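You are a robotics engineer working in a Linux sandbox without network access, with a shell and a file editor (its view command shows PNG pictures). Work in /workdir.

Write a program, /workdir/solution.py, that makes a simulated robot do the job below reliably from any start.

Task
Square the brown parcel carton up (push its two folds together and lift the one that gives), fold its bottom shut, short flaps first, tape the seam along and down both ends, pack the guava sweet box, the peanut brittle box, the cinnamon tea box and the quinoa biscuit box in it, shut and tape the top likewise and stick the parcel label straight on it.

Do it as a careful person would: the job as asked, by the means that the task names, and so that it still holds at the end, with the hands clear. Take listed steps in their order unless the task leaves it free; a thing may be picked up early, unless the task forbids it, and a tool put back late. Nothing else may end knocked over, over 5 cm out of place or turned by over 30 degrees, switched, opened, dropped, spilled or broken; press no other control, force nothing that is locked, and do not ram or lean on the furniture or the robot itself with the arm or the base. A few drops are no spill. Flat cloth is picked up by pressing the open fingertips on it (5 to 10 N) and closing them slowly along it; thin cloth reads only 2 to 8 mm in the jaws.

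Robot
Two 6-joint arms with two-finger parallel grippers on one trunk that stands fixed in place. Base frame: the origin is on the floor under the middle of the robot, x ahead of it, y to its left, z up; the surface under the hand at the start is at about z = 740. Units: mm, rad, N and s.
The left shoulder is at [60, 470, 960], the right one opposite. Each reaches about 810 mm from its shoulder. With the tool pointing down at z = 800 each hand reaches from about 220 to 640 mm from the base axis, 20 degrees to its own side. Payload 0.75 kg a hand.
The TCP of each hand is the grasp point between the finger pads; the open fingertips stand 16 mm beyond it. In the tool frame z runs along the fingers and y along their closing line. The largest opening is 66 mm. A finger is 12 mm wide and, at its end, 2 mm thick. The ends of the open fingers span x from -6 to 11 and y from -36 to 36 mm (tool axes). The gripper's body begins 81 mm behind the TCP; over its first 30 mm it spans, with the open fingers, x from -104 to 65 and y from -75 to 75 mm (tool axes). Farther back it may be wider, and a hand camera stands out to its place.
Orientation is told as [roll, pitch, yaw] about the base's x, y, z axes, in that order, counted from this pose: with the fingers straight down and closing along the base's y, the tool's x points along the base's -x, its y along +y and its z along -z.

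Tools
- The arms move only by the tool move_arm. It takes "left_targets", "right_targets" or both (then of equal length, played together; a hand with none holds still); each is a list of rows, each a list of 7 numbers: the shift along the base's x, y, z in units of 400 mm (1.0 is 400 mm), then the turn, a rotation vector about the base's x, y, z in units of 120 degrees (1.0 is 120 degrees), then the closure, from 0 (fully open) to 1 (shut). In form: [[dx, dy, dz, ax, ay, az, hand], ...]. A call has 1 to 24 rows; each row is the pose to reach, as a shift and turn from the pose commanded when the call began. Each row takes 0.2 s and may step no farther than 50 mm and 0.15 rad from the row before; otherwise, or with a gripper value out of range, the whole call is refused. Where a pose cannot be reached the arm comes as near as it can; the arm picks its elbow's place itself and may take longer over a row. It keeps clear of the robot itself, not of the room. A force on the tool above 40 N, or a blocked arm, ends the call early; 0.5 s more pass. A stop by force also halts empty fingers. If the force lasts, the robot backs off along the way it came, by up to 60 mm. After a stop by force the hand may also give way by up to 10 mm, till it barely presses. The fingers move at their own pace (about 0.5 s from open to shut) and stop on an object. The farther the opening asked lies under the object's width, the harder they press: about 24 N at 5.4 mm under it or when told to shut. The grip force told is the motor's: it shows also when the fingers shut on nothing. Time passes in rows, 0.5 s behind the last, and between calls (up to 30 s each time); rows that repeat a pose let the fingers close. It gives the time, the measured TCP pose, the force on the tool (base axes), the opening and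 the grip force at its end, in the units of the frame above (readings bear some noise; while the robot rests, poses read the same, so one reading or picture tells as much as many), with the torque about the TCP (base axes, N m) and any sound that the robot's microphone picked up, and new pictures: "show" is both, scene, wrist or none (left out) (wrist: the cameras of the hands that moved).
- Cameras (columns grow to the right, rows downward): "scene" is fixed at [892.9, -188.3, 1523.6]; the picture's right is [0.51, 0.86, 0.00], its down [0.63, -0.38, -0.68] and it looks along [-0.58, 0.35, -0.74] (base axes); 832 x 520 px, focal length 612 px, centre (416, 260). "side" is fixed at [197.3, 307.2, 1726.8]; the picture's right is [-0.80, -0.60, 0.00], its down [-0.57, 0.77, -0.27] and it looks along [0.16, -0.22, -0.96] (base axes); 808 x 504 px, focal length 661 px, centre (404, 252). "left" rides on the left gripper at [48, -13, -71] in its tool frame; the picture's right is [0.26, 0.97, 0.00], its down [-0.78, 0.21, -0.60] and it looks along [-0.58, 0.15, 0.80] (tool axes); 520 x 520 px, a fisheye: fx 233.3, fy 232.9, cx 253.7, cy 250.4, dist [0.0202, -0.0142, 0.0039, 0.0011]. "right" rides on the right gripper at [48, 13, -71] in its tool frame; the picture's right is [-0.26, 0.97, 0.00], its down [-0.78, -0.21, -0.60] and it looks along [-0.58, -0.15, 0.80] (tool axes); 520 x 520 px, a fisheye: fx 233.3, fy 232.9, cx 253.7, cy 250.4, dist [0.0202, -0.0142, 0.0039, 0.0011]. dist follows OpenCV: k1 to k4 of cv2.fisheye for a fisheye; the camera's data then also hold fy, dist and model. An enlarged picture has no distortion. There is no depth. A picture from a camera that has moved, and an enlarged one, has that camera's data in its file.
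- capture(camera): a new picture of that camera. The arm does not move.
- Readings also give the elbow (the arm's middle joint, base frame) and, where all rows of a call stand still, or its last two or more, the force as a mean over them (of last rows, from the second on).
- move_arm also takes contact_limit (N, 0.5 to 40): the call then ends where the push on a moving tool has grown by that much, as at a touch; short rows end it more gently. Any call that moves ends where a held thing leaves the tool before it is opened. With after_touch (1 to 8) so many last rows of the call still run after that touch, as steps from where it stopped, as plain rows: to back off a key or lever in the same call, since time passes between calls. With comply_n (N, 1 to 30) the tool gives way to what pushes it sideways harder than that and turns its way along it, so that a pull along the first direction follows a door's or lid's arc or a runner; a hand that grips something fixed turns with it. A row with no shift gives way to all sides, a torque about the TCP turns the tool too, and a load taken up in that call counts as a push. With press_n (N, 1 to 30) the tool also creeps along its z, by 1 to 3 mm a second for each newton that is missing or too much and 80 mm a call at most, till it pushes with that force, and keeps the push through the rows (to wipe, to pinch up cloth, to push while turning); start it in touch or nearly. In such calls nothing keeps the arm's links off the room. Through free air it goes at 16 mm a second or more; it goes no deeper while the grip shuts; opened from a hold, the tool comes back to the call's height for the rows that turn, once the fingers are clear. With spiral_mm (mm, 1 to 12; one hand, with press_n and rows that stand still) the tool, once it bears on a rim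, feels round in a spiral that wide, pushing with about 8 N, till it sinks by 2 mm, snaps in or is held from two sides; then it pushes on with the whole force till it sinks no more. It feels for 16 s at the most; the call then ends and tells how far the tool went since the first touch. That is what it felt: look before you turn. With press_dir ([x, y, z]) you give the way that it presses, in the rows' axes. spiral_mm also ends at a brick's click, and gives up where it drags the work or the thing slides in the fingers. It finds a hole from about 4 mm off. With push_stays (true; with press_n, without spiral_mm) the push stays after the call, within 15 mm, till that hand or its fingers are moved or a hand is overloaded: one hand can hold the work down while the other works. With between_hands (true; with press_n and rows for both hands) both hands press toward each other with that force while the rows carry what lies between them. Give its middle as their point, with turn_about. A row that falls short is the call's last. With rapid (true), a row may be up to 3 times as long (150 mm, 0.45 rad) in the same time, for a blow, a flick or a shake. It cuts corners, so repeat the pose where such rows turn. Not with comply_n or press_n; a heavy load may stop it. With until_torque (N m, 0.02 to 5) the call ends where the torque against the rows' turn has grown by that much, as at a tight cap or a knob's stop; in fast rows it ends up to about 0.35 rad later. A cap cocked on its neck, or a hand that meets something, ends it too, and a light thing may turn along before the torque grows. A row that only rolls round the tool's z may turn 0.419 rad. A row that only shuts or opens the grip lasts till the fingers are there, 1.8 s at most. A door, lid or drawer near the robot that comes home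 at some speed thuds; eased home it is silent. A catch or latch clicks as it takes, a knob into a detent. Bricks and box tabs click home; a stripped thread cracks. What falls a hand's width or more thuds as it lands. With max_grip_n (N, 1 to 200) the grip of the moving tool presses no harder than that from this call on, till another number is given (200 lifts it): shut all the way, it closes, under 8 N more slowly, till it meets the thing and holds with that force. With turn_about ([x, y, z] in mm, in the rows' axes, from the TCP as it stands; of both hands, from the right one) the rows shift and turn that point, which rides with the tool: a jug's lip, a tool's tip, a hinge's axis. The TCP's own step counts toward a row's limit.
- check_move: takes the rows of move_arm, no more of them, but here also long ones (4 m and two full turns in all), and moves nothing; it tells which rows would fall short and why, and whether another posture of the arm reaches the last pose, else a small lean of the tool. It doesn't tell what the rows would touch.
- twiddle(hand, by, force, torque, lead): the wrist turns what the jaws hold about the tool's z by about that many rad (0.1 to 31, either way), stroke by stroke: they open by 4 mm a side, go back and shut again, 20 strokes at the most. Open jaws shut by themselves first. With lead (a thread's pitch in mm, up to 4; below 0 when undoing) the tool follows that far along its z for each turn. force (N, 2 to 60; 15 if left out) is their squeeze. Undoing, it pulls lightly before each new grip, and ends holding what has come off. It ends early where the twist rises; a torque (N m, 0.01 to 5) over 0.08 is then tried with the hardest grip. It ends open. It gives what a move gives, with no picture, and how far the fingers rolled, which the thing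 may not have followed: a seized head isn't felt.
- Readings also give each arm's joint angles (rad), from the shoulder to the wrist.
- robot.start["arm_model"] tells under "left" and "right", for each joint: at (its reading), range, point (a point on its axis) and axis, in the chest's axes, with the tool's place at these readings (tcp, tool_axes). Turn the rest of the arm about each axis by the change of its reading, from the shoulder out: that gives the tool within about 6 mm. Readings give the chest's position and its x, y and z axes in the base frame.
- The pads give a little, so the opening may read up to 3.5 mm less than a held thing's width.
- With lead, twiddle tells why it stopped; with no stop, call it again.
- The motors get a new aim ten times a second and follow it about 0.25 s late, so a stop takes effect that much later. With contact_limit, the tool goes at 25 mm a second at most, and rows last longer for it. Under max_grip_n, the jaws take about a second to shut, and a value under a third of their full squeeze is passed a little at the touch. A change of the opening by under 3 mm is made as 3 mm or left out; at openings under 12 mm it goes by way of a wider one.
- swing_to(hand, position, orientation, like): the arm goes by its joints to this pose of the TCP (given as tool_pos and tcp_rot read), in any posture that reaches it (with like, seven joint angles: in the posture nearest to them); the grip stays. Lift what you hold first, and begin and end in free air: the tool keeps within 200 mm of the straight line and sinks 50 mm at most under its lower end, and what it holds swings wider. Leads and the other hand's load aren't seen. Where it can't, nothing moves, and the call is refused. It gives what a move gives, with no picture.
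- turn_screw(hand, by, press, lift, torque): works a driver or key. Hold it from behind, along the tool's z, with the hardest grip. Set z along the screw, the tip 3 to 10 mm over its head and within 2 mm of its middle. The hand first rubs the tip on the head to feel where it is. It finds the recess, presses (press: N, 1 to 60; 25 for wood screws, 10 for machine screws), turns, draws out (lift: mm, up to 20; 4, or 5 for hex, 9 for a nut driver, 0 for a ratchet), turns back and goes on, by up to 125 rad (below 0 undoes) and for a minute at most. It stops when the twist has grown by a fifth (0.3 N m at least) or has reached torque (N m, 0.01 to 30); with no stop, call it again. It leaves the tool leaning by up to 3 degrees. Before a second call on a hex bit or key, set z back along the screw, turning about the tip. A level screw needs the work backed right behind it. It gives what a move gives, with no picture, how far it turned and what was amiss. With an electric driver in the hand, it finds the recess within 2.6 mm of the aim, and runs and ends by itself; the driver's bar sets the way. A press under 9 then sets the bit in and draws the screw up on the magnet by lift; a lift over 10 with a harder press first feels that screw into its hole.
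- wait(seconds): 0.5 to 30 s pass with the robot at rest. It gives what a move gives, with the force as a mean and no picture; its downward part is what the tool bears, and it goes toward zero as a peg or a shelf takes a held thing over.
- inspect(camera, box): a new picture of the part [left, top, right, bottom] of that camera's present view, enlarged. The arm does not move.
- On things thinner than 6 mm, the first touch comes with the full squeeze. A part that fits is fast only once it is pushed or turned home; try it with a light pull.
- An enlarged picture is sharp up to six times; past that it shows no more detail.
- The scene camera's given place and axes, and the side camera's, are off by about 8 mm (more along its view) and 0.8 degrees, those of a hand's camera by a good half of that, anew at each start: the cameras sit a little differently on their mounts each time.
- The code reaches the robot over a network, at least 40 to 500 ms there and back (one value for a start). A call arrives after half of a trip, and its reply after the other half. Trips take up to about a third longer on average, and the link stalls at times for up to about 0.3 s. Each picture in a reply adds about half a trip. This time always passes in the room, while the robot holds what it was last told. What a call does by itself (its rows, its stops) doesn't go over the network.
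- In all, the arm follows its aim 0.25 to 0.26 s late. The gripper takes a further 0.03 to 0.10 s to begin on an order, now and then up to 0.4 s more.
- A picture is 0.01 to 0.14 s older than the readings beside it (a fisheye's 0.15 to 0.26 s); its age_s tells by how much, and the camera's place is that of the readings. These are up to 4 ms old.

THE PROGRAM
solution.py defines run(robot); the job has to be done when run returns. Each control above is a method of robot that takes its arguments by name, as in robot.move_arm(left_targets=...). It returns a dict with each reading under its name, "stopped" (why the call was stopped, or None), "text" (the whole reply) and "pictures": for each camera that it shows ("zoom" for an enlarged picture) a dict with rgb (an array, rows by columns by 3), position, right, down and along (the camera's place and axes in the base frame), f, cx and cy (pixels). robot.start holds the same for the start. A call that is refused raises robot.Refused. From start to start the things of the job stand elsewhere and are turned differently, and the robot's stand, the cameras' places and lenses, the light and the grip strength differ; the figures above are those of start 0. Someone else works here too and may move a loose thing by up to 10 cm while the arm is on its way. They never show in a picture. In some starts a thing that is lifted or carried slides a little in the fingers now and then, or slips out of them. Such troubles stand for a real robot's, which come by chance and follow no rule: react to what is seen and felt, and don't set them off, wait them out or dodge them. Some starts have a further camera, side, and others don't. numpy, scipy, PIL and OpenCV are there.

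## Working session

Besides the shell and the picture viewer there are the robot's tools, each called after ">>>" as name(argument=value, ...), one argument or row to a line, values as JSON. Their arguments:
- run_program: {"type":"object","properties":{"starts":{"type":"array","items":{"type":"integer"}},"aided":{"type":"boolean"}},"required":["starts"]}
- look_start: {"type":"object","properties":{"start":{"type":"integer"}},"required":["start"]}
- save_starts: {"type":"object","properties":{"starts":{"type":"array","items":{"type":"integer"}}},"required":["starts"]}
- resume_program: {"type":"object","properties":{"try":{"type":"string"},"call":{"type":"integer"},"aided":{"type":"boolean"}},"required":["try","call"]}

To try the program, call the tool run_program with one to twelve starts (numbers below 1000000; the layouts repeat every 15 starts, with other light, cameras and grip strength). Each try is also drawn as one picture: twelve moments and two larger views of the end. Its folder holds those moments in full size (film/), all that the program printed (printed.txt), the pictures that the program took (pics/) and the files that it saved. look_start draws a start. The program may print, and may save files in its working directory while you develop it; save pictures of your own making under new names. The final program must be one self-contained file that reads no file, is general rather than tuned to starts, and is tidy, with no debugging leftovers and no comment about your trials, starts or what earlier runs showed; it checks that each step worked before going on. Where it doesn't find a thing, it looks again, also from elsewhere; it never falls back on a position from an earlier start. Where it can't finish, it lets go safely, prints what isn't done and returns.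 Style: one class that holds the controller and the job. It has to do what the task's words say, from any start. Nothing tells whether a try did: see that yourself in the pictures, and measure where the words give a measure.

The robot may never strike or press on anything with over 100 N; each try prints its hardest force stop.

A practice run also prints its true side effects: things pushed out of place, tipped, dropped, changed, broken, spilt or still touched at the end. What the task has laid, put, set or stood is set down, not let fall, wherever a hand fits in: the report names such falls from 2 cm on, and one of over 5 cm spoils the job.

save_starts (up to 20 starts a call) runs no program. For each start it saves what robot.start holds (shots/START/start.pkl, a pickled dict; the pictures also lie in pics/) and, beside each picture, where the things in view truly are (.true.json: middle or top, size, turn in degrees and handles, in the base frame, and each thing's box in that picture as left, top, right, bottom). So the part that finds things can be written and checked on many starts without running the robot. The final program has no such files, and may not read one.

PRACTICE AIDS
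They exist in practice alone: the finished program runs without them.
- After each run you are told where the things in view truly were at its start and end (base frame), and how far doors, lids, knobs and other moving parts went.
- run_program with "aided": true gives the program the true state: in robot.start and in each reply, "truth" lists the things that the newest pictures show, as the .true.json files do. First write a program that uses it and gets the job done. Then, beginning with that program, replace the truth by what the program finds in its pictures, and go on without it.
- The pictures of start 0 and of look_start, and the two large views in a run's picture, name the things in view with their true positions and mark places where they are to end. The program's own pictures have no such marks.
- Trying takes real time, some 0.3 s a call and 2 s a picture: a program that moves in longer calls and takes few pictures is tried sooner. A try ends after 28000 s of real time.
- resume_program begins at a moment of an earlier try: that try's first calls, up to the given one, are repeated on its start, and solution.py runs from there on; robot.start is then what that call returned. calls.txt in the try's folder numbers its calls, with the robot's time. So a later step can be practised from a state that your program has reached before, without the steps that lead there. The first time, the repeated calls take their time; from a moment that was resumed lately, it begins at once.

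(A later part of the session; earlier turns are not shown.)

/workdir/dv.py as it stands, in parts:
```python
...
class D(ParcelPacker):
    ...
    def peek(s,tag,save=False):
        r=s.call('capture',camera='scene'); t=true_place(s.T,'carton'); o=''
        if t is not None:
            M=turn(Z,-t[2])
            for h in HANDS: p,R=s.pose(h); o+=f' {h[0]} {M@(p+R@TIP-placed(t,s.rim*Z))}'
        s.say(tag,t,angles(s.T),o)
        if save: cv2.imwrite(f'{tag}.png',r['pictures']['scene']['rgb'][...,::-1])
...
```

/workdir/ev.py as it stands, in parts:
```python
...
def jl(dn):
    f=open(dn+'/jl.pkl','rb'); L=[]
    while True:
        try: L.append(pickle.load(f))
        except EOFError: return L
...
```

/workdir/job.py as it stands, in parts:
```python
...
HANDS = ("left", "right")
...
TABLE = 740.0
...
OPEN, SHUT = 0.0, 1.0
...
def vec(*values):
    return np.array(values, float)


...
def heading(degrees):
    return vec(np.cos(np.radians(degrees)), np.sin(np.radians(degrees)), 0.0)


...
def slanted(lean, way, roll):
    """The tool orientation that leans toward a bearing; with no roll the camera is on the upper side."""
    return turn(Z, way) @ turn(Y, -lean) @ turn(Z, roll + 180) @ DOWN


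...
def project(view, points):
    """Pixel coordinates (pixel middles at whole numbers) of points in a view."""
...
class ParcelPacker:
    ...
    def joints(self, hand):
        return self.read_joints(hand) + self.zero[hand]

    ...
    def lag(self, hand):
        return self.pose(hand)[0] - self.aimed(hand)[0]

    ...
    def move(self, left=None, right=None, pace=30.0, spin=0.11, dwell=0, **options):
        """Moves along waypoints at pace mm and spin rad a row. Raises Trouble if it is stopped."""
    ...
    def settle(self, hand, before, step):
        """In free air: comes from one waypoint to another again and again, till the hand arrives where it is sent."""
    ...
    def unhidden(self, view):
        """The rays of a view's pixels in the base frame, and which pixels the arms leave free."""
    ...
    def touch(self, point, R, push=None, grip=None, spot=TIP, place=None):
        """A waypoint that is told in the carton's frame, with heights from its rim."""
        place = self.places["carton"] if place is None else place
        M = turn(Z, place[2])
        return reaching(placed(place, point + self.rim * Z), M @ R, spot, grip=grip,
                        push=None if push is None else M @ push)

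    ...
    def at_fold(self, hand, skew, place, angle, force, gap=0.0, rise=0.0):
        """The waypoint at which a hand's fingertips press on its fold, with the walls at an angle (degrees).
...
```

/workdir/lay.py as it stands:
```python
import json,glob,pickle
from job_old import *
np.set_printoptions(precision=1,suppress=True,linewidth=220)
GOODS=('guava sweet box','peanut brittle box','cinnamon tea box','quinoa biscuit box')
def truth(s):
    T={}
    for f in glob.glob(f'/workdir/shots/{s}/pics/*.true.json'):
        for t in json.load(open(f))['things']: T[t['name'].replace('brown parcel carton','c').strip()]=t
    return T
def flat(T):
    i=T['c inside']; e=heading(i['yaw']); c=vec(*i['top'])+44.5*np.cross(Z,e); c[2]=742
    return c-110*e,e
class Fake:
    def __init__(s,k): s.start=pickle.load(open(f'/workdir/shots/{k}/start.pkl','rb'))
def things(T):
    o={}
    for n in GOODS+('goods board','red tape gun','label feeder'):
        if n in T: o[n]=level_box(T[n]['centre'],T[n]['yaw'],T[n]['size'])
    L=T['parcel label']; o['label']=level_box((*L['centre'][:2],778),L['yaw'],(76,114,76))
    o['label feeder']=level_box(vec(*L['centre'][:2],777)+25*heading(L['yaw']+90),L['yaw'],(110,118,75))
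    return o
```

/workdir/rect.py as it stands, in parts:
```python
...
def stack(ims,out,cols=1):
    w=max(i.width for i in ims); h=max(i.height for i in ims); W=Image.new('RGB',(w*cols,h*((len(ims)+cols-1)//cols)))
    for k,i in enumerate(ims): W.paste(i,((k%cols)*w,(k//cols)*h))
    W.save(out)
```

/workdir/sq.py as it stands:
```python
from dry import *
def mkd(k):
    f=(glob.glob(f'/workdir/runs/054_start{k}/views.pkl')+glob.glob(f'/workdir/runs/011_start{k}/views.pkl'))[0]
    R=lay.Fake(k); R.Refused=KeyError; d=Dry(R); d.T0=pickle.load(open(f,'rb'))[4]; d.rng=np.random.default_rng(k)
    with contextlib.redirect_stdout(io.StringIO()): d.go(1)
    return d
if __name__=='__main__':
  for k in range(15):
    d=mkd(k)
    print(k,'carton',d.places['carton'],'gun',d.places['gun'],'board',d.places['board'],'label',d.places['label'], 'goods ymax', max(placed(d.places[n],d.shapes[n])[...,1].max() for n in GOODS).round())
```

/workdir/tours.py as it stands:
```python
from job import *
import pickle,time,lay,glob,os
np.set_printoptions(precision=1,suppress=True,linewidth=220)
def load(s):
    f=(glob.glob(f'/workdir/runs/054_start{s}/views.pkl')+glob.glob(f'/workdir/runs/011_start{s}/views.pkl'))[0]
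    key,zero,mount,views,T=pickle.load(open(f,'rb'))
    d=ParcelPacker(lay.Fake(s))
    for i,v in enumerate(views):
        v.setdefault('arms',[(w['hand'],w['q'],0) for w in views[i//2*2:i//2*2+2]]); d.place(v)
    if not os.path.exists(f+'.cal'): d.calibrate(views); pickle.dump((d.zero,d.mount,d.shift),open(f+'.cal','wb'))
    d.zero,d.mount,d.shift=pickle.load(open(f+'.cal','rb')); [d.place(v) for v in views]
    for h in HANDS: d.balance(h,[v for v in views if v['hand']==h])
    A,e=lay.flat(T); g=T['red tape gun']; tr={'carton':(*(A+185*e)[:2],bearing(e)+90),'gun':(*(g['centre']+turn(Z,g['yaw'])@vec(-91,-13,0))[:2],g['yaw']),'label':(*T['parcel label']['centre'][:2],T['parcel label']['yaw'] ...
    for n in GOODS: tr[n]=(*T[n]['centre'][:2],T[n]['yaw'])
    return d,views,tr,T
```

```bash
cd /workdir; for k in 0 3; do echo == $k; grep -E "push_folds|both|settle|withdraw" runs/059_start$k/moves.txt | sed 's/  */ /g; s/\[ /[/g; s/ w 0.0//g' | cut -c1-200; done
```

```text
== 0
66 settle 629 | r [0.2 -195.5 8.1] lag [0.3 -1. 0. ] F [3.1 -7.1 1. ] 
67 push_folds 1001 | l [-0.1 195.5 9.5] lag [-0.1 0.1 1. ] F [-6.2 -3.6 2.5] 
68 push_folds 1002 | l [-1.6 182.1 1.9] lag [-1.7 2.6 1.5] F [7.6 7. -0.2] 
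69 both 995 | l [0.5 181.9 3. ] lag [0.5 -0.3 2.5] F [-0.9 15.2 1.6] | r [-5.5 -192.9 8.3] lag [-5.4 1.5 0.2] F [3. -26.4 3. ] 
70 both 995 | l [-1.4 178.1 3. ] lag [-1.6 -2.2 2.4] F [5.6 17.3 -0.4] | r [0.9 -196.7 8. ] lag [0.9 -2.8 -23.6] F [-6.7 12. -11.1] 
71 both 995 | l [0.6 172.8 5.2] lag [0. 0. 0.] F [-1.5 -1.5 -0.2] | r [2.6 -201.7 2.8] lag [0. 0. 0.] F [-0.5 -2.6 3.6] 
== 3
50 settle 629 | r [-0.8 -192.8 8.3] lag [-0.7 0.3 0.2] F [-0.8 -1.5 1.7] 
51 push_folds 1001 | l [1.5 196.3 10.9] lag [1.4 0.8 2.4] F [-2.3 -1. 1.5] 
52 push_folds 1002 | l [-1.4 180.5 1.5] lag [-1.5 1.1 1. ] F [5.5 2.8 -3. ] 
53 both 995 | l [-1.4 180.1 3.6] lag [-1.3 -2.2 3.1] F [1. 15.9 -0.1] | r [1.6 -192.3 8.2] lag [1.6 0.7 0.1] F [-2.4 -18. 1.2] 
54 both 995 | l [-2.3 180.3 2.7] lag [-2.3 -0.3 2.2] F [3.4 16.9 -0.3] | r [3.6 -191.3 30.4] lag [3.5 0.9 -1.4] F [3.4 -5.1 -3.7] 
55 both 995 | l [-1.3 174.4 2.5] lag [-1.7 21.5 2.1] F [-4.6 9.9 1. ] | r [7.5 -181.6 110.6] lag [7.4 -3.3 0.2] F [3.8 -2.5 -0.2] 
56 withdraw 1494 | l [-2.1 177.1 2.4] lag [-2. -3.4 1.9] F [-4.6 12.4 3.8] | r [8.6 -192.1 35.7] lag [8.5 -0.1 3.9] F [-2.6 -23.7 5.1] 
57 withdraw 1494 | l [-1.6 178.5 2.6] lag [-1.5 -3.8 2.1] F [-3.3 13.1 2.6] | r [10.2 -193.5 11.9] lag [10.1 -0.6 3.8] F [-2. -23.1 3.1] 
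58 withdraw 1494 | l [-1. 180.8 0.7] lag [-1. 1.3 0.2] F [2.8 2.5 -0.3] | r [4.9 -192. 10.6] lag [4.9 1. 2.5] F [-0.2 -1.6 2.8] 
59 withdraw 1494 | l [-1.1 194.4 9.9] lag [-1. -1. 1.4] F [0.9 0.6 -4. ] 
60 withdraw 1494 | l [-3.7 194.1 56. ] lag [-3.5 -1.2 0.5] F [1.5 -0.6 -4.5] 
61 withdraw 1494 | r [0.6 -193.1 64. ] lag [0.6 0. 1. ] F [0.3 0.3 -4.6] 
70 settle 629 | r [-0.4 -195.5 4.2] lag [-0.3 -2.4 -2.3] F [-2.6 -5.5 2.2] 
71 settle 629 | r [0.8 -192.7 6.7] lag [0.8 0.3 0.1] F [-2.5 -5.7 1.9] 
72 push_folds 1001 | l [-0.3 194.7 9. ] lag [-0.2 -0.7 0.5] F [-4.3 -2.2 2.8] 
73 push_folds 1002 | l [-1.4 180.9 0.6] lag [-1.4 1.5 0.1] F [5. 3. -3.9] 
74 both 995 | l [-1. 181.3 2.6] lag [-1. -1. 2.] F [-0. 16.2 0.4] | r [3.1 -190.3 8.2] lag [2.9 2.5 1.5] F [-2.4 -21.8 2.7] 
75 both 995 | l [-0.6 182.1 2.5] lag [-0.7 1.5 2. ] F [2.3 16.3 -0.2] | r [4.3 -186.6 35.2] lag [4.1 5.2 4.8] F [4.3 -5.6 -2. ] 
76 both 995 | l [-0.8 149.6 1.8] lag [-0.8 -3. 1.2] F [-3.5 2.4 2.1] | r [-0.5 -175.7 111.6] lag [-0.5 2.6 2.6] F [3. 3. -1.1] 
77 both 995 | l [-3.3 79.6 9.9] lag [-3.2 -0.4 -3.4] F [6.3 5.7 -8.5] | r [1.1 -143.7 152.7] lag [1. -0.7 -1.5] F [-2. -9.1 3.9] 
78 both 995 | l [-7.2 39.8 105.4] lag [-6.7 -15.9 -0. ] F [0.5 1.3 -4.1] | r [-5.8 -139.7 154.2] lag [-5.7 3.3 -0.1] F [-1.7 -3.3 1.9] 
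79 both 995 heard: thud | l [-6.6 -12.3 172.6] lag [-6.2 -17.4 2.2] F [1.3 -0.6 -3.6] | r [-6.1 -138.4 155.7] lag [-6. 4.6 1.3] F [-0.3 -3.6 -0.3] 
80 both 995 | l [-3. 54. 88.5] lag [-2.8 -9.6 0.7] F [0.3 -0. 2.1] | r [-4.3 -139. 155.6] lag [-4.2 4. 1.2] F [-0.3 0.3 0.6] 
81 both 995 | l [-0.5 74.8 0.3] lag [-0.3 -6.2 -0.3] F [-3.8 -0.5 2.2] | r [-0.8 -139.5 155.9] lag [-0.9 3.5 1.5] F [0.4 0.7 0.1] 
82 both 995 | l [-4.8 113.6 49. ] lag [-4.6 -2.3 -1.6] F [1. -0.2 -3.5] | r [1.2 -177.3 205.4] lag [1.1 0.6 1.2] F [2.9 6.5 -2.9] 
```

```bash
cd /workdir; ls runs/059_start0/film runs/059_start0 | head -60; cat mont.py
```

```text
runs/059_start0:
calls.txt
film
film.png
find0030ca.pkl
find0030ci.pkl
find0030gu.pkl
find0030la.pkl
find0030pe.pkl
find0030qu.pkl
find0034ca.pkl
find0039ca.pkl
find0048ca.pkl
find0052ca.pkl
find0060ca.pkl
find0065ca.pkl
jl.pkl
log.txt
moves.txt
pics
printed.txt
s00_0.ck
s01_30.ck
solution.py
view0005.pkl
view0006.pkl
view0008.pkl
view0009.pkl
view0011.pkl
view0012.pkl
view0014.pkl
view0015.pkl
view0017.pkl
view0018.pkl
view0020.pkl
view0021.pkl
view0023.pkl
view0024.pkl
view0026.pkl
view0027.pkl
view0029.pkl
view0030.pkl
view0033.pkl
view0034.pkl
view0038.pkl
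view0039.pkl
view0047.pkl
view0048.pkl
view0051.pkl
view0052.pkl
view0059.pkl
view0060.pkl
view0064.pkl
view0065.pkl

runs/059_start0/film:
00_0s.png
01_12s.png
02_22s.png
03_33s.png
import sys
from PIL import Image, ImageDraw
def mont(out, files, cols=2, w=None):
    ims=[Image.open(f).convert('RGB') for f in files]
    if w: ims=[i.resize((w,int(i.height*w/i.width)),Image.LANCZOS) for i in ims]
    cw=max(i.width for i in ims); ch=max(i.height for i in ims)
    rows=(len(ims)+cols-1)//cols
    W=Image.new('RGB',(cw*cols,ch*rows))
    d=ImageDraw.Draw(W)
    for j,im in enumerate(ims):
        W.paste(im,((j%cols)*cw,(j//cols)*ch))
        d.text(((j%cols)*cw+3,(j//cols)*ch+3),files[j].split('/')[-1],fill=(255,255,0))
    W.save(out)
if __name__=='__main__':
    mont(sys.argv[1], sys.argv[4:], int(sys.argv[2]), int(sys.argv[3]) or None)
```

View /workdir/runs/059_start0/film.png

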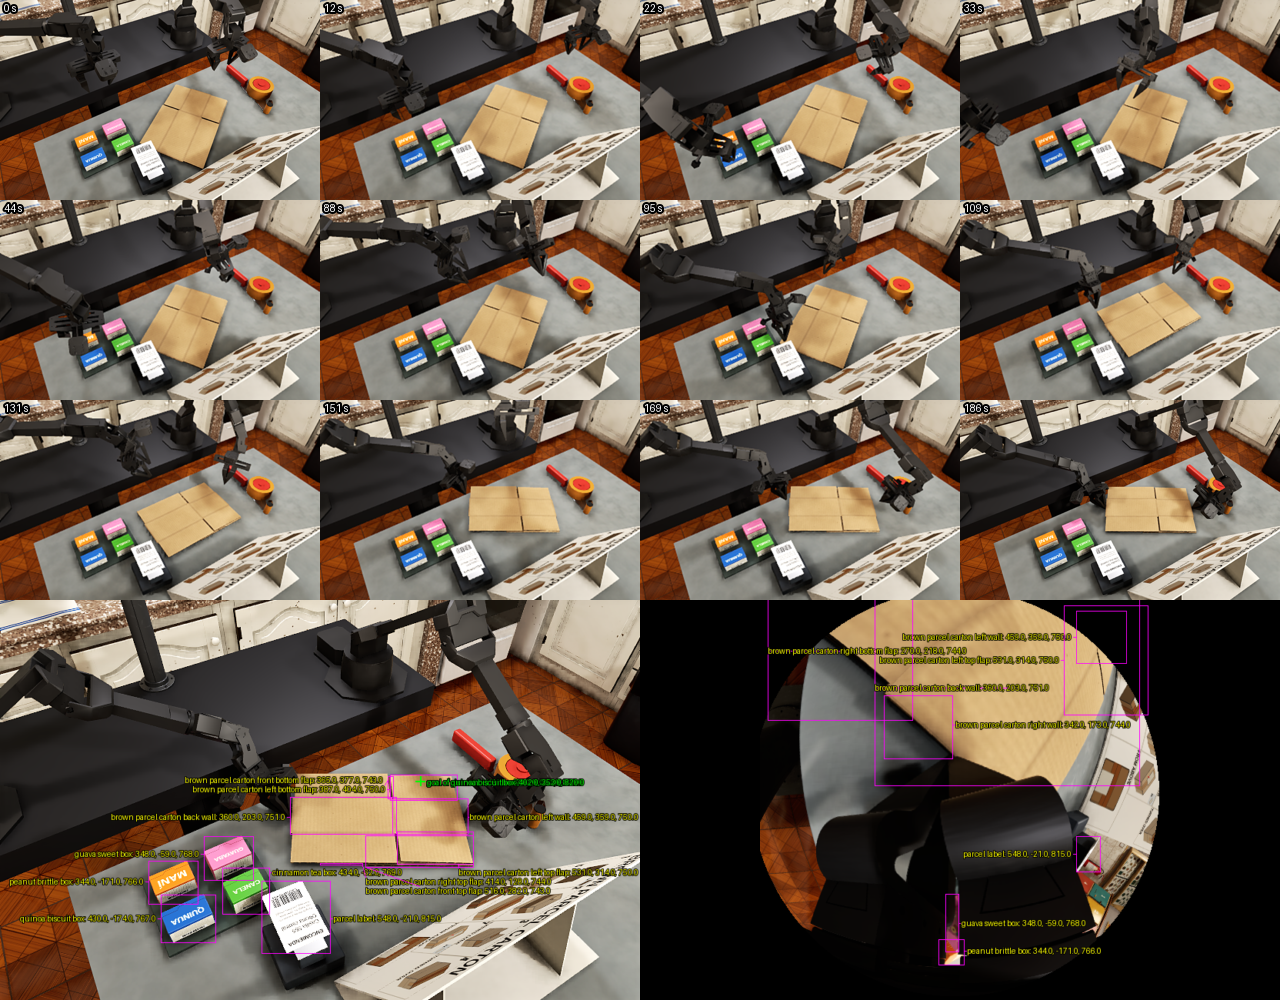

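```bash
cd /workdir; cat > t19.py <<'E'
from ev import *
np.set_printoptions(precision=3)
dn=sys.argv[1]; lo,hi=int(sys.argv[2]),int(sys.argv[3])
for n,h,aim,slack,push,trim,q,nl,who,path in jl(dn):
    if lo<=n<=hi: print(n,h[0],'aim',aim,'err',np.round(1000*(q-aim)).astype(int),'trim',np.round(1000*trim).astype(int),'push',np.round(push,1),'slack',np.round(slack,1))
E
python3 t19.py runs/059_start0 66 71; tail -5 runs/059_start0/calls.txt | cut -c1-300
```

```text
66 r aim [ 1.287  0.994  1.05   2.639 -0.794 -0.477] err [-1 -3  5  6  1  2] trim [ -3 -11   4   1   4   0] push [0. 0. 0.] slack [ 1.   1.  -0.3 -1.   1.   1. ]
67 l aim [-0.056  0.983  1.098  0.228  1.575 -1.19 ] err [-1 -1 -1  1  4 -1] trim [  1 -12   9   1   1  -5] push [0. 0. 0.] slack [-1.   1.  -1.   0.7 -1.  -1. ]
68 l aim [-0.031  0.968  1.161  0.24   1.524 -1.181] err [-6 -8  9 -2 -6 -1] trim [  1 -12   9   1   1  -5] push [0. 0. 0.] slack [ 1. -1.  1.  1. -1.  1.]
69 l aim [-0.036  0.974  1.149  0.237  1.531 -1.183] err [-3 -2 -3  9  9 -2] trim [  1 -12   9   1   1  -5] push [ -8.4 -13.6   0. ] slack [-0.6  0.9 -1.   0.2  1.   0.2]
69 r aim [ 1.287  0.994  1.05   2.639 -0.794 -0.477] err [ 7  5 -9  0  3 -9] trim [ -3 -11   4   1   4   0] push [ 8.4 13.6 -0.3] slack [ 1.   1.  -0.3 -1.   1.   1. ]
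70 l aim [-0.033  0.97   1.156  0.239  1.527 -1.182] err [-6 -9 15 19  1  0] trim [  1 -12   9   1   1  -5] push [ -8.4 -13.6   0. ] slack [ 0.4 -0.2  1.   0.7 -0.4  0.7]
70 r aim [ 1.303  0.934  1.113  2.549 -0.771 -0.399] err [-1 44 -8 -4 16 -5] trim [ -3 -11   4   1   4   0] push [ 8.4 13.6 -1.3] slack [ 1. -1.  1. -1.  1.  1.]
71 l aim [-0.028  0.949  1.186  0.262  1.519 -1.179] err [0 0 0 0 0 0] trim [  1 -12   9   1   1  -5] push [0. 0. 0.] slack [-1. -1.  1.  1. -1.  1.]
71 r aim [ 1.318  0.975  1.151  2.441 -0.739 -0.311] err [0 0 0 0 0 0] trim [ -3 -11   4   1   4   0] push [0. 0. 0.] slack [-1. -1.  1. -1.  1.  1.]
67 175.0 s move_arm
68 177.9 s move_arm
69 180.5 s move_arm
70 183.4 s move_arm
71 185.4 s move_arm
```

```bash
cd /workdir; ls runs/059_start0/film; python3 -c "
from PIL import Image
import glob
f=sorted(glob.glob('runs/059_start0/film/*'))
im=Image.open([x for x in f if '11_' in x][0]); print(im.size)
im=im.crop((0,40,480,300)).resize((1200,650),Image.LANCZOS).point(lambda v:int(255*(v/255)**0.6)); im.save('v/a.png')"
```

```text
00_0s.png
01_12s.png
02_22s.png
03_33s.png
04_44s.png
05_88s.png
06_95s.png
07_109s.png
08_131s.png
09_151s.png
10_169s.png
11_186s.png
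(640, 400)
```

View /workdir/v/a.png

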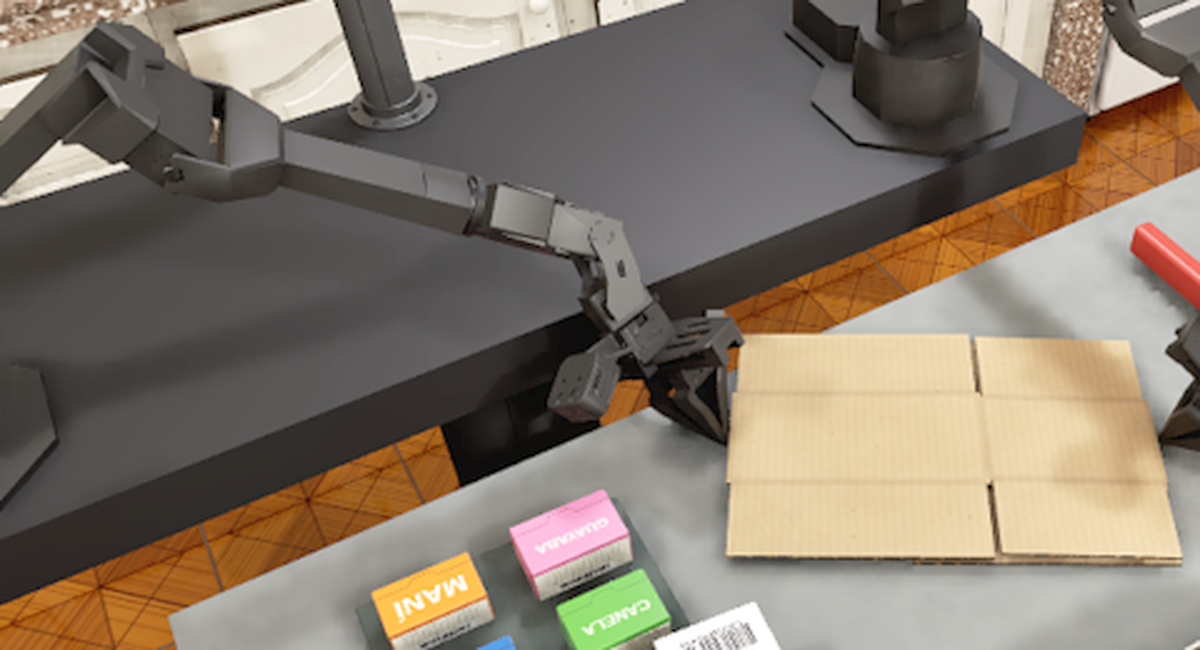

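```bash
cd /workdir; ls runs/059_start3/film; sed -n 70,84p runs/059_start3/calls.txt | tr '\n' ';'; python3 mont.py v/a.png 3 0 runs/059_start3/film/{05,06,07,08,09,10}_*.png
```

```text
00_0s.png
01_13s.png
02_38s.png
03_73s.png
04_85s.png
05_101s.png
06_123s.png
07_140s.png
08_159s.png
09_178s.png
10_215s.png
11_228s.png
70 152.2 s move_arm;71 154.4 s move_arm;72 155.9 s move_arm;73 158.6 s move_arm;74 160.9 s move_arm;75 163.6 s move_arm;76 167.1 s move_arm;77 170.9 s move_arm;78 174.5 s move_arm;79 178.2 s move_arm;80 182.1 s move_arm;81 185.8 s move_arm;82 188.3 s move_arm;83 192.2 s move_arm;84 196.5 s move_arm;
```

View /workdir/v/a.png

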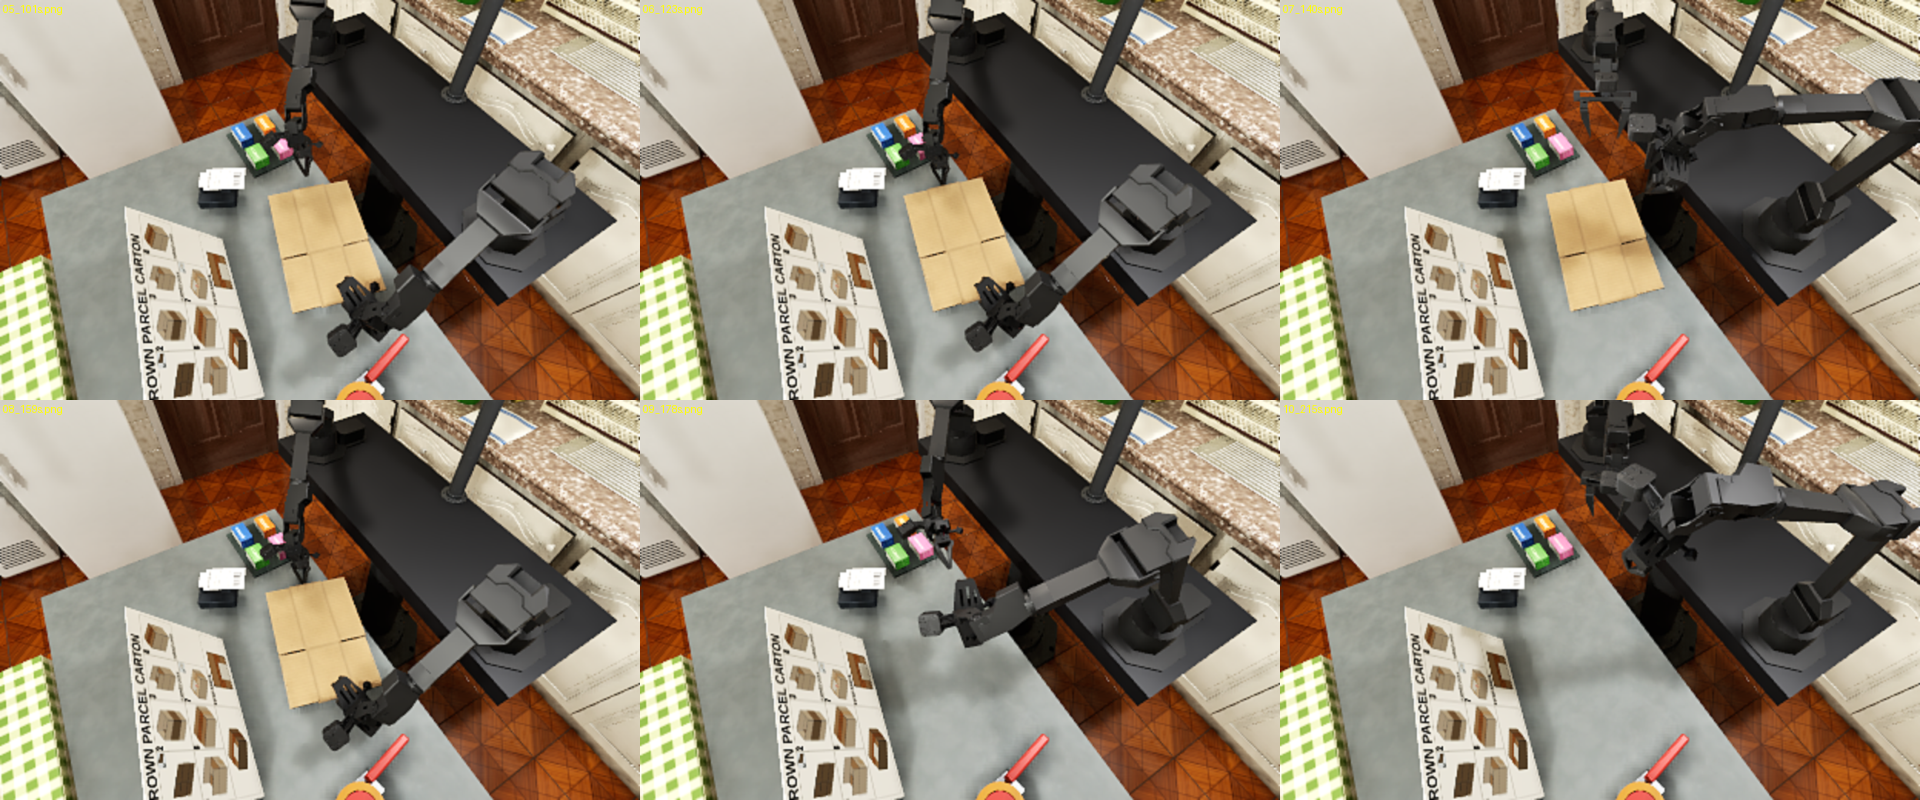

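```bash
cd /workdir; cat > solution.py <<'E'
import sys; sys.path.insert(0,'/workdir')
from dv import *
def run(robot):
    s=D(robot,'/workdir/runs/059_start3/view0069.pkl'); start=2; skews=(30,0)
    place = s.places["carton"] - 6 * heading(s.places["carton"][2] + 90)
    def way(hand, *poses):
        return [s.at_fold(hand, skews[hand == "right"], place, max(angle, start), *more) for angle, *more in poses]
    def both(*poses, **options):
        s.move(*(way(h, *poses) for h in HANDS), **options)
    s.settle("right", *way("right", (2, 0, 0, 20), (2, 0)))
    s.move(way("left", (2, 0, 13, 8)), pace=15)
    s.move(way("left", (2, 0, 12), (2, 0, -3)), pace=3, dwell=2)
    both((2, 4), (2, 8), (2, 12), (2, 16), dwell=4); s.peek('a')
    both((6, 16), (11, 16), pace=3, dwell=1); s.peek('b')
    both((20, 12), (30, 9), (45, 6), pace=7, dwell=1); s.peek('c45',True)
    for a,f in ((50,5),(55,4),(60,3.5),(65,3),(75,3),(90,3)):
        both((a,f),pace=7); s.peek(f'c{a}',True); print(s.T.get('c'))
E
```

```text
(no output)
```

>>> resume_program(
  try="059_start3",
  call=69,
  aided=true,
)

```text
start 3: the program ran to its end; ended at 177 s after 22 calls; force stops 0; side effects: parcel right is still touched; parcel left is still touched; picture: runs/060_start3/film.png
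truly, at the start (base frame, mm): brown parcel carton middle [495.0, 248.0, 742.0], turned -102.0 degrees; guava sweet box middle [401.0, -147.0, 768.0], turned -88.0 degrees; brown parcel carton inside top [451.0, 257.0, 818.0], turned -102.0 degrees; peanut brittle box middle [405.0, -259.0, 766.0], turned -88.0 degrees; cinnamon tea box middle [487.0, -143.0, 769.0], turned -88.0 degrees; quinoa biscuit box middle [491.0, -255.0, 767.0], turned -88.0 degrees; parcel label middle [618.0, -75.0, 815.0], turned -117.0 degrees; brown parcel carton back bottom flap middle [376.0, 120.0, 751.0], turned to 0.0 degrees (shut 90.0, open 0.0); brown parcel carton front bottom flap middle [408.0, 267.0, 742.0], turned to 0.0 degrees (shut 90.0, open 0.0); brown parcel carton left bottom flap middle [419.0, 300.0, 748.0], turned to 0.0 degrees (shut 90.0, open 0.0); brown parcel carton right bottom flap middle [373.0, 85.0, 744.0], turned to -0.0 degrees (shut 90.0, open 0.0); brown parcel carton back wall middle [463.0, 101.0, 751.0], turned to 178.0 degrees (shut 90.0, open 0.0); brown parcel carton left wall middle [502.0, 282.0, 748.0], turned to 2.0 degrees (shut 90.0, open 0.0); goods board middle [446.0, -201.0, 744.0], turned -88.0 degrees; brown parcel carton back top flap middle [550.0, 83.0, 751.0], turned to 0.0 degrees (shut 90.0, open 0.0); brown parcel carton front top flap middle [582.0, 229.0, 742.0], turned to 0.0 degrees (shut 90.0, open 0.0)
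truly, at the end (base frame, mm): brown parcel carton middle [448.0, 184.0, 796.0], turned -105.0 degrees; guava sweet box middle [401.0, -147.0, 768.0], turned -88.0 degrees; brown parcel carton inside top [414.0, 232.0, 863.0], turned -105.0 degrees; peanut brittle box middle [405.0, -259.0, 766.0], turned -88.0 degrees; cinnamon tea box middle [487.0, -143.0, 769.0], turned -88.0 degrees; quinoa biscuit box middle [491.0, -255.0, 767.0], turned -88.0 degrees; parcel label middle [618.0, -75.0, 815.0], turned -117.0 degrees; brown parcel carton right wall middle [414.0, 54.0, 917.0], turned to 29.7 degrees (shut 90.0, open 0.0); brown parcel carton back wall middle [429.0, 112.0, 929.0], turned to 150.3 degrees (shut 90.0, open 0.0); brown parcel carton left wall middle [463.0, 242.0, 809.0], turned to 29.7 degrees (shut 90.0, open 0.0); brown parcel carton right top flap middle [496.0, 33.0, 916.0], turned to -0.0 degrees (shut 90.0, open 0.0); brown parcel carton right bottom flap middle [332.0, 76.0, 917.0], turned to -0.0 degrees (shut 90.0, open 0.0); brown parcel carton left top flap middle [545.0, 221.0, 809.0], turned to 0.0 degrees (shut 90.0, open 0.0); brown parcel carton back top flap middle [515.0, 90.0, 929.0], turned to 0.0 degrees (shut 90.0, open 0.0); brown parcel carton left bottom flap middle [381.0, 263.0, 809.0], turned to 0.0 degrees (shut 90.0, open 0.0); brown parcel carton back bottom flap middle [343.0, 135.0, 929.0], turned to 0.0 degrees (shut 90.0, open 0.0)
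truly, parts that move: brown parcel carton back bottom flap turns from 90 (shut) to 0 (open) degrees: 0 at the start, 0 to 0 on the way, 0 at the end; brown parcel carton front bottom flap turns from 90 (shut) to 0 (open) degrees: 0 at the start, 0 to 0 on the way, 0 at the end; brown parcel carton left bottom flap turns from 90 (shut) to 0 (open) degrees: 0 at the start, 0 to 0 on the way, 0 at the end; brown parcel carton right bottom flap turns from 90 (shut) to 0 (open) degrees: -0 at the start, -0 to -0 on the way, -0 at the end; brown parcel carton back wall turns from 90 (shut) to 0 (open) degrees: 178 at the start, 125.5 to 178 on the way, 150.3 at the end; brown parcel carton left wall turns from 90 (shut) to 0 (open) degrees: 2 at the start, 2 to 54.5 on the way, 29.7 at the end; brown parcel carton back top flap turns from 90 (shut) to 0 (open) degrees: 0 at the start, 0 to 0 on the way, 0 at the end; brown parcel carton front top flap turns from 90 (shut) to 0 (open) degrees: 0 at the start, 0 to 0.1 on the way, 0.1 at the end
resume /workdir/runs/059_start3/view0069.pkl
  75 a [452.8 199.3 -15.5] wall 3/3 b:0,-0,0,0 t:0,?,0,0  l [  0.8 188.5   2.5] r [   2.4 -183.4    8. ]
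  77 b [454.1 201.1 -15.4] wall 14/14 b:0,-0,0,0 t:0,?,0,0  l [  1.1 186.8   2.5] r [   2.  -182.1   35.6]
  79 c45 [449.4 191.4 -15.9] wall 48/48 b:0,-0,0,0 t:0,?,0,0  l [  1.7 164.5   1.8] r [   1.9 -160.9  111.9]
  81 c50 [448.9 189.5 -15.7] wall 52/52 b:0,-0,0,0 t:0,?,0,0  l [  1.8 159.5   1.5] r [   1.7 -155.8  120.9]
None
  83 c55 [449.  187.7 -15.7] wall 54/54 b:0,-0,0,0 t:0,?,0,0  l [  1.6 156.1   1.3] r [   2.2 -152.1  126. ]
None
  85 c60 [447.7 183.5 -15.5] wall 54/54 b:0,-0,0,0 t:0,?,0,0  l [  1.9 152.5   1. ] r [   1.6 -143.7  134.5]
None
  87 c65 [445.2 170.8 -15. ] wall 40/40 b:0,-0,0,0 t:0,?,0,0  l [  2.1 152.5   1.1] r [  -0.2 -127.4  139.5]
None
  89 c75 [442.9 161.  -14.8] wall 34/34 b:0,-0,0,0 t:0,?,0,0  l [  2.  149.    0.9] r [  -2.3 -109.1  148.4]
None
  91 c90 [438.5 148.5 -14.6] wall 30/30 b:0,-0,0,0 t:0,?,0,0  l [  2.  136.4   0.2] r [  0.6 -83.9 152.6]
None
```

```bash
cd /workdir; cat topmap.py | head -30; sed -n 1,40p t7.py
```

```text
import pickle, numpy as np, cv2
from PIL import Image
def project(p,X):
    d=X-p['position']; x=d@p['right']; y=d@p['down']; z=d@p['along']
    if p.get('model')=='fisheye':
        r=np.hypot(x,y)+1e-9; th=np.arctan2(r,z); k=p['dist']
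        td=th*(1+k[0]*th**2+k[1]*th**4+k[2]*th**6+k[3]*th**8)
        return p['cx']+p['f']*td*x/r, p['cy']+p['fy']*td*y/r
    return p['cx']+p['f']*x/z, p['cy']+p['f']*y/z
def top(p,z=740,s=0.35,x0=100,x1=1000,y0=-550,y1=900):
    xs=np.arange(x1,x0,-1/s); ys=np.arange(y1,y0,-1/s)
    X=np.stack(np.broadcast_arrays(xs[:,None],ys[None,:],z),-1).astype(float)
    u,v=project(p,X)
    im=cv2.remap(p['rgb'],u.astype('f4'),v.astype('f4'),cv2.INTER_LINEAR)
    return im,(lambda x,y:(int((y1-y)*s),int((x1-x)*s)))
if __name__=='__main__':
    out=[]
    for i in range(15):
        S=pickle.load(open(f'shots/{i}/start.pkl','rb'))
        im,f=top(S['pictures']['scene'])
        im=im.copy()
        for x in range(100,1001,100): cv2.line(im,f(x,900),f(x,880),(255,255,0),1); cv2.putText(im,str(x),f(x,875),0,0.3,(255,255,0))
        for y in range(-500,900,100): cv2.line(im,f(100,y),f(120,y),(255,255,0),1); cv2.putText(im,str(y),f(125,y+20),0,0.3,(255,255,0))
        for sy in (470,-470):
            cv2.circle(im,f(60,sy),int(600*.35),(0,255,255),1)
        cv2.putText(im,f"{i} {list(S['pictures'])[3:]}",(40,20),0,0.6,(255,0,0),2)
        out.append(im)
        print(i,[ (c,np.round(p['position']).tolist(),round(p['f']),p['rgb'].shape[:2]) for c,p in S['pictures'].items() if c in('scene','side')],S['left_tool_pos'],S['right_tool_pos'],S['left_tcp_rot'],S['right_tcp_rot'])
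    W=np.vstack([np.hstack(out[r*3:r*3+3]) for r in range(5)])
    Image.fromarray(W).save('v/top.png')
from tours import *
import sys
from multiprocessing import Pool
def one(s):
    cv2.setNumThreads(1)
    d,views,tr,T=load(s); o=f"{s:2d} "; t=time.time(); E=[]
    todo=[('carton',CARD,[tube_shape(2)]),('gun',RED,[GUN_HANDLE]),('label',WHITE,[label_shape(75)])]+[(n,GOODS[n][0],[goods_shape(n,9),goods_shape(n,0)]) for n in GOODS]
    for n,c,sh in todo:
        i=d.find(n,views,c,sh,*(((400,-130),330) if n in GOODS else ((450,150),600))); err=d.places.get(n,np.nan)-vec(*tr[n]); err[2]=wrap(err[2],180); E.append(err)
        o+='|%s %3.0f %3.0f %3.0f q%.0f s%.0f '%(i,*err,d.quality*100,d.share*100)
    return o+' %.0fs'%(time.time()-t),E
r=Pool(2).map(one,range(15))
for o,E in r: print(o)
E=np.array([e for o,e in r]); print('mean',np.nanmean(E,0).ravel()); print('std',np.nanstd(E,0).ravel())
```

```bash
cd /workdir; cat tours.py; cat > t20.py <<'E'
from ev import *
from sq import mkd
import pickle
def tourviews(k):
    f=(glob.glob(f'/workdir/runs/054_start{k}/views.pkl')+glob.glob(f'/workdir/runs/011_start{k}/views.pkl'))[0]
    return pickle.load(open(f,'rb'))
x=tourviews(3); print(len(x),[type(a) for a in x]); print(x[0][0].keys() if isinstance(x[0],list) else x[0])
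E
python3 t20.py
```

```text
from job import *
import pickle,time,lay,glob,os
np.set_printoptions(precision=1,suppress=True,linewidth=220)
def load(s):
    f=(glob.glob(f'/workdir/runs/054_start{s}/views.pkl')+glob.glob(f'/workdir/runs/011_start{s}/views.pkl'))[0]
    key,zero,mount,views,T=pickle.load(open(f,'rb'))
    d=ParcelPacker(lay.Fake(s))
    for i,v in enumerate(views):
        v.setdefault('arms',[(w['hand'],w['q'],0) for w in views[i//2*2:i//2*2+2]]); d.place(v)
    if not os.path.exists(f+'.cal'): d.calibrate(views); pickle.dump((d.zero,d.mount,d.shift),open(f+'.cal','wb'))
    d.zero,d.mount,d.shift=pickle.load(open(f+'.cal','rb')); [d.place(v) for v in views]
    for h in HANDS: d.balance(h,[v for v in views if v['hand']==h])
    A,e=lay.flat(T); g=T['red tape gun']; tr={'carton':(*(A+185*e)[:2],bearing(e)+90),'gun':(*(g['centre']+turn(Z,g['yaw'])@vec(-91,-13,0))[:2],g['yaw']),'label':(*T['parcel label']['centre'][:2],T['parcel label']['yaw']+90)}
    for n in GOODS: tr[n]=(*T[n]['centre'][:2],T[n]['yaw'])
    return d,views,tr,T
5 [<class 'tuple'>, <class 'dict'>, <class 'dict'>, <class 'list'>, <class 'dict'>]
(np.int64(698), np.int64(592), np.int64(1634))
```

```bash
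cd /workdir; cat > t20.py <<'E'
from tours import *
from multiprocessing import Pool
def one(k):
    d,views,tr,T=load(k)
    xs=np.arange(700,150,-2.5); ys=np.arange(800,-500,-2.5)
    P=np.stack(np.broadcast_arrays(xs[:,None],ys[None,:],TABLE),-1).astype(float)
    ims=[]
    for v in views:
        px=project(v,P).astype(np.float32); free=cv2.remap(d.unhidden(v)[1].astype(np.uint8),px,None,cv2.INTER_NEAREST)>0
        free&=(v['p'][0]>P[...,0]-120)
        im=cv2.remap(v['rgb'],px,None,cv2.INTER_LINEAR).astype(float)/d.tint[v['hand']]; im[~free]=np.nan; ims.append(im)
    im=np.nan_to_num(np.nanmedian(ims,0)).clip(0,255).astype(np.uint8)
    for x in (200,300,400,500,600):
        r=int((700-x)/2.5); im[r,::6]=(255,255,0); cv2.putText(im,str(x),(0,r),0,.35,(255,255,0))
    for y in range(-400,800,200): cv2.putText(im,str(y),(int((800-y)/2.5),10),0,.35,(0,255,255))
    cv2.putText(im,str(k),(30,30),0,.7,(255,0,0),2); return im
import warnings; warnings.simplefilter('ignore')
o=Pool(2).map(one,range(15))
cv2.imwrite('v/a.png',np.vstack([np.hstack(o[r*3:r*3+3]) for r in range(5)])[...,::-1])
E
OMP_NUM_THREADS=1 python3 t20.py
```

```text
(no output)
```

View /workdir/v/a.png

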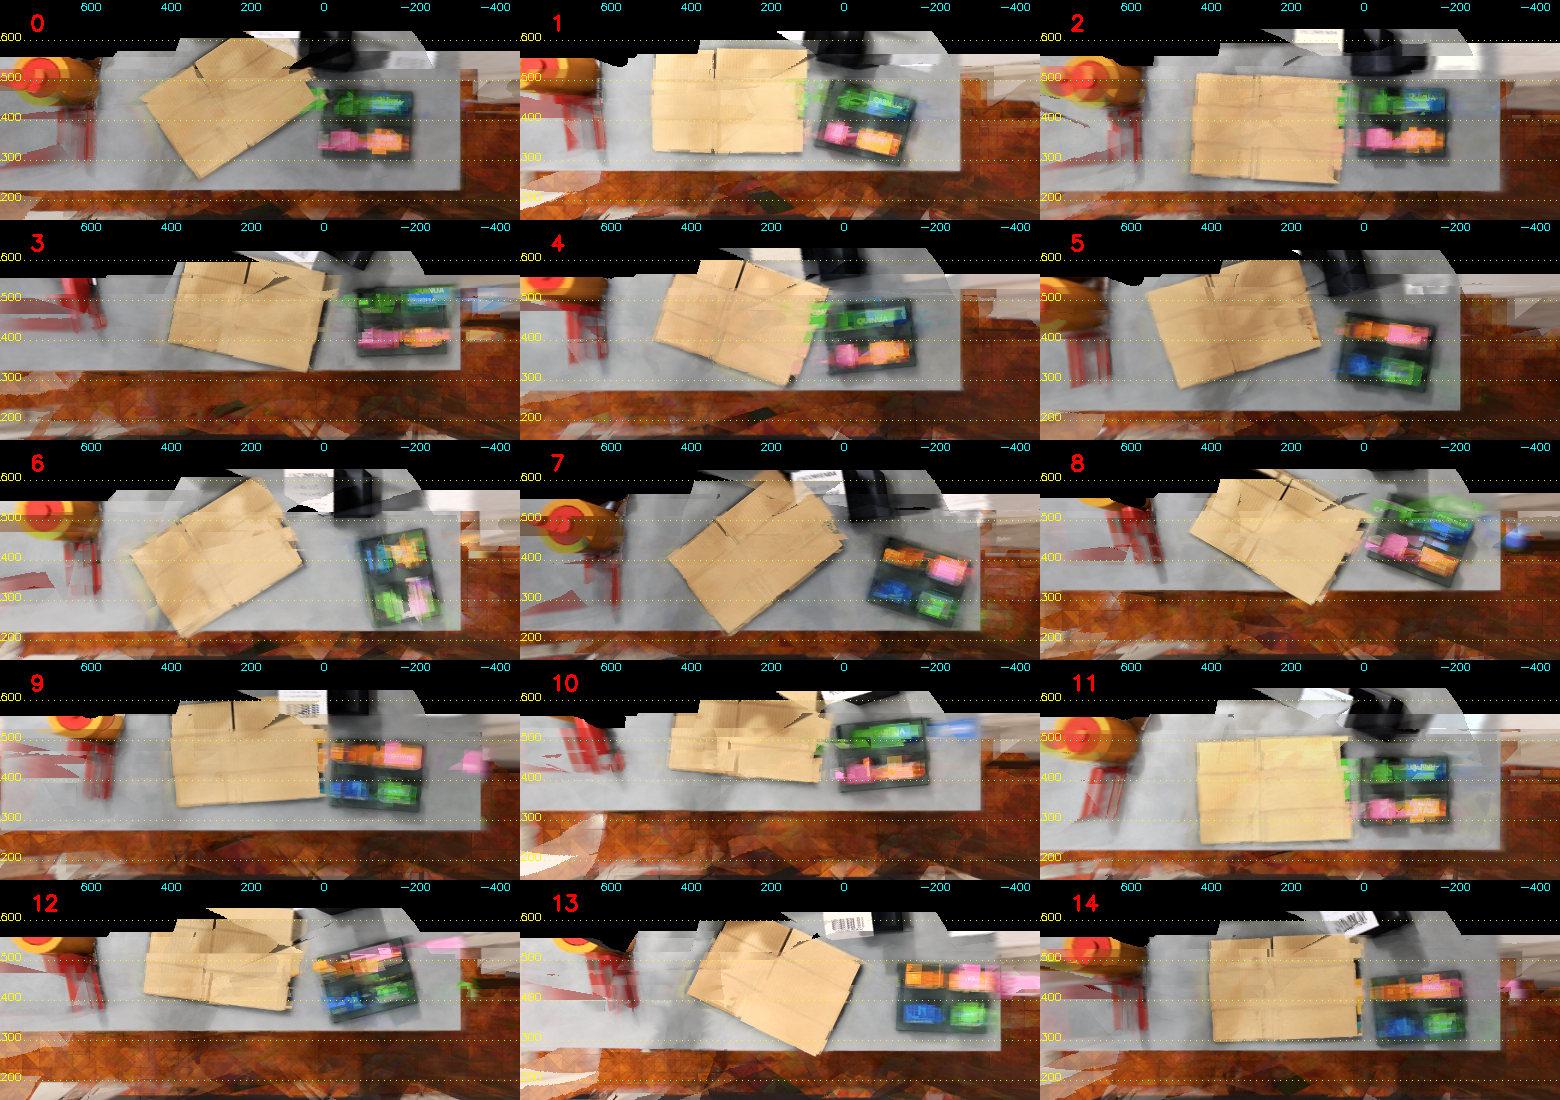

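```bash
cd /workdir
cat > solution.py <<'E'
import sys; sys.path.insert(0,'/workdir')
from dv import *
def run(robot):
    s=D(robot,'/workdir/runs/059_start0/view0065.pkl'); start=2; skews=(-30,-30)
    place = s.places["carton"] - 6 * heading(s.places["carton"][2] + 90)
    def way(hand, *poses):
        return [s.at_fold(hand, skews[hand == "right"], place, max(angle, start), *more) for angle, *more in poses]
    def both(*poses, **options):
        s.move(*(way(h, *poses) for h in HANDS), **options)
    def err(): return np.round(1000*(s.joints('right')-s.aim['right']))
    for lean in (28,15):
        R=slanted(lean,60,90)
        s.move(right=[s.touch(vec(45,-202,20),R,0*Z,SHUT)],pace=15)
        for f in (3,6,9):
            s.move(right=[s.touch(vec(45,-202,0),R,-f*Z,SHUT)],pace=5,dwell=2); print('touch',lean,f,s.lag('right'),err())
        s.move(right=[s.touch(vec(45,-202,20),R,0*Z,SHUT)],pace=15)
    s.settle("right", *way("right", (2, 0, 0, 20), (2, 0,0,1.5)))
    s.move(way("left", (2, 0, 13, 8)), pace=15)
    s.move(way("left", (2, 0, 12), (2, 0, -3)), pace=3, dwell=2)
    both((2, 4), (2, 8), dwell=4); s.peek('a'); print(err())
    both((6, 8), pace=3, dwell=1); s.peek('b8'); print(err())
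    for f in (10,12,14,16):
        both((6, f), pace=3, dwell=2); s.peek(f'b{f}'); print(err())
    both((11, 14), pace=3, dwell=1); s.peek('b'); print(err())
    both((20, 12), pace=7, dwell=1); s.peek('c'); print(err())
    both((30, 9), (45, 6), pace=7, dwell=1); s.peek('c'); print(err())
E
```

```text
(no output)
```

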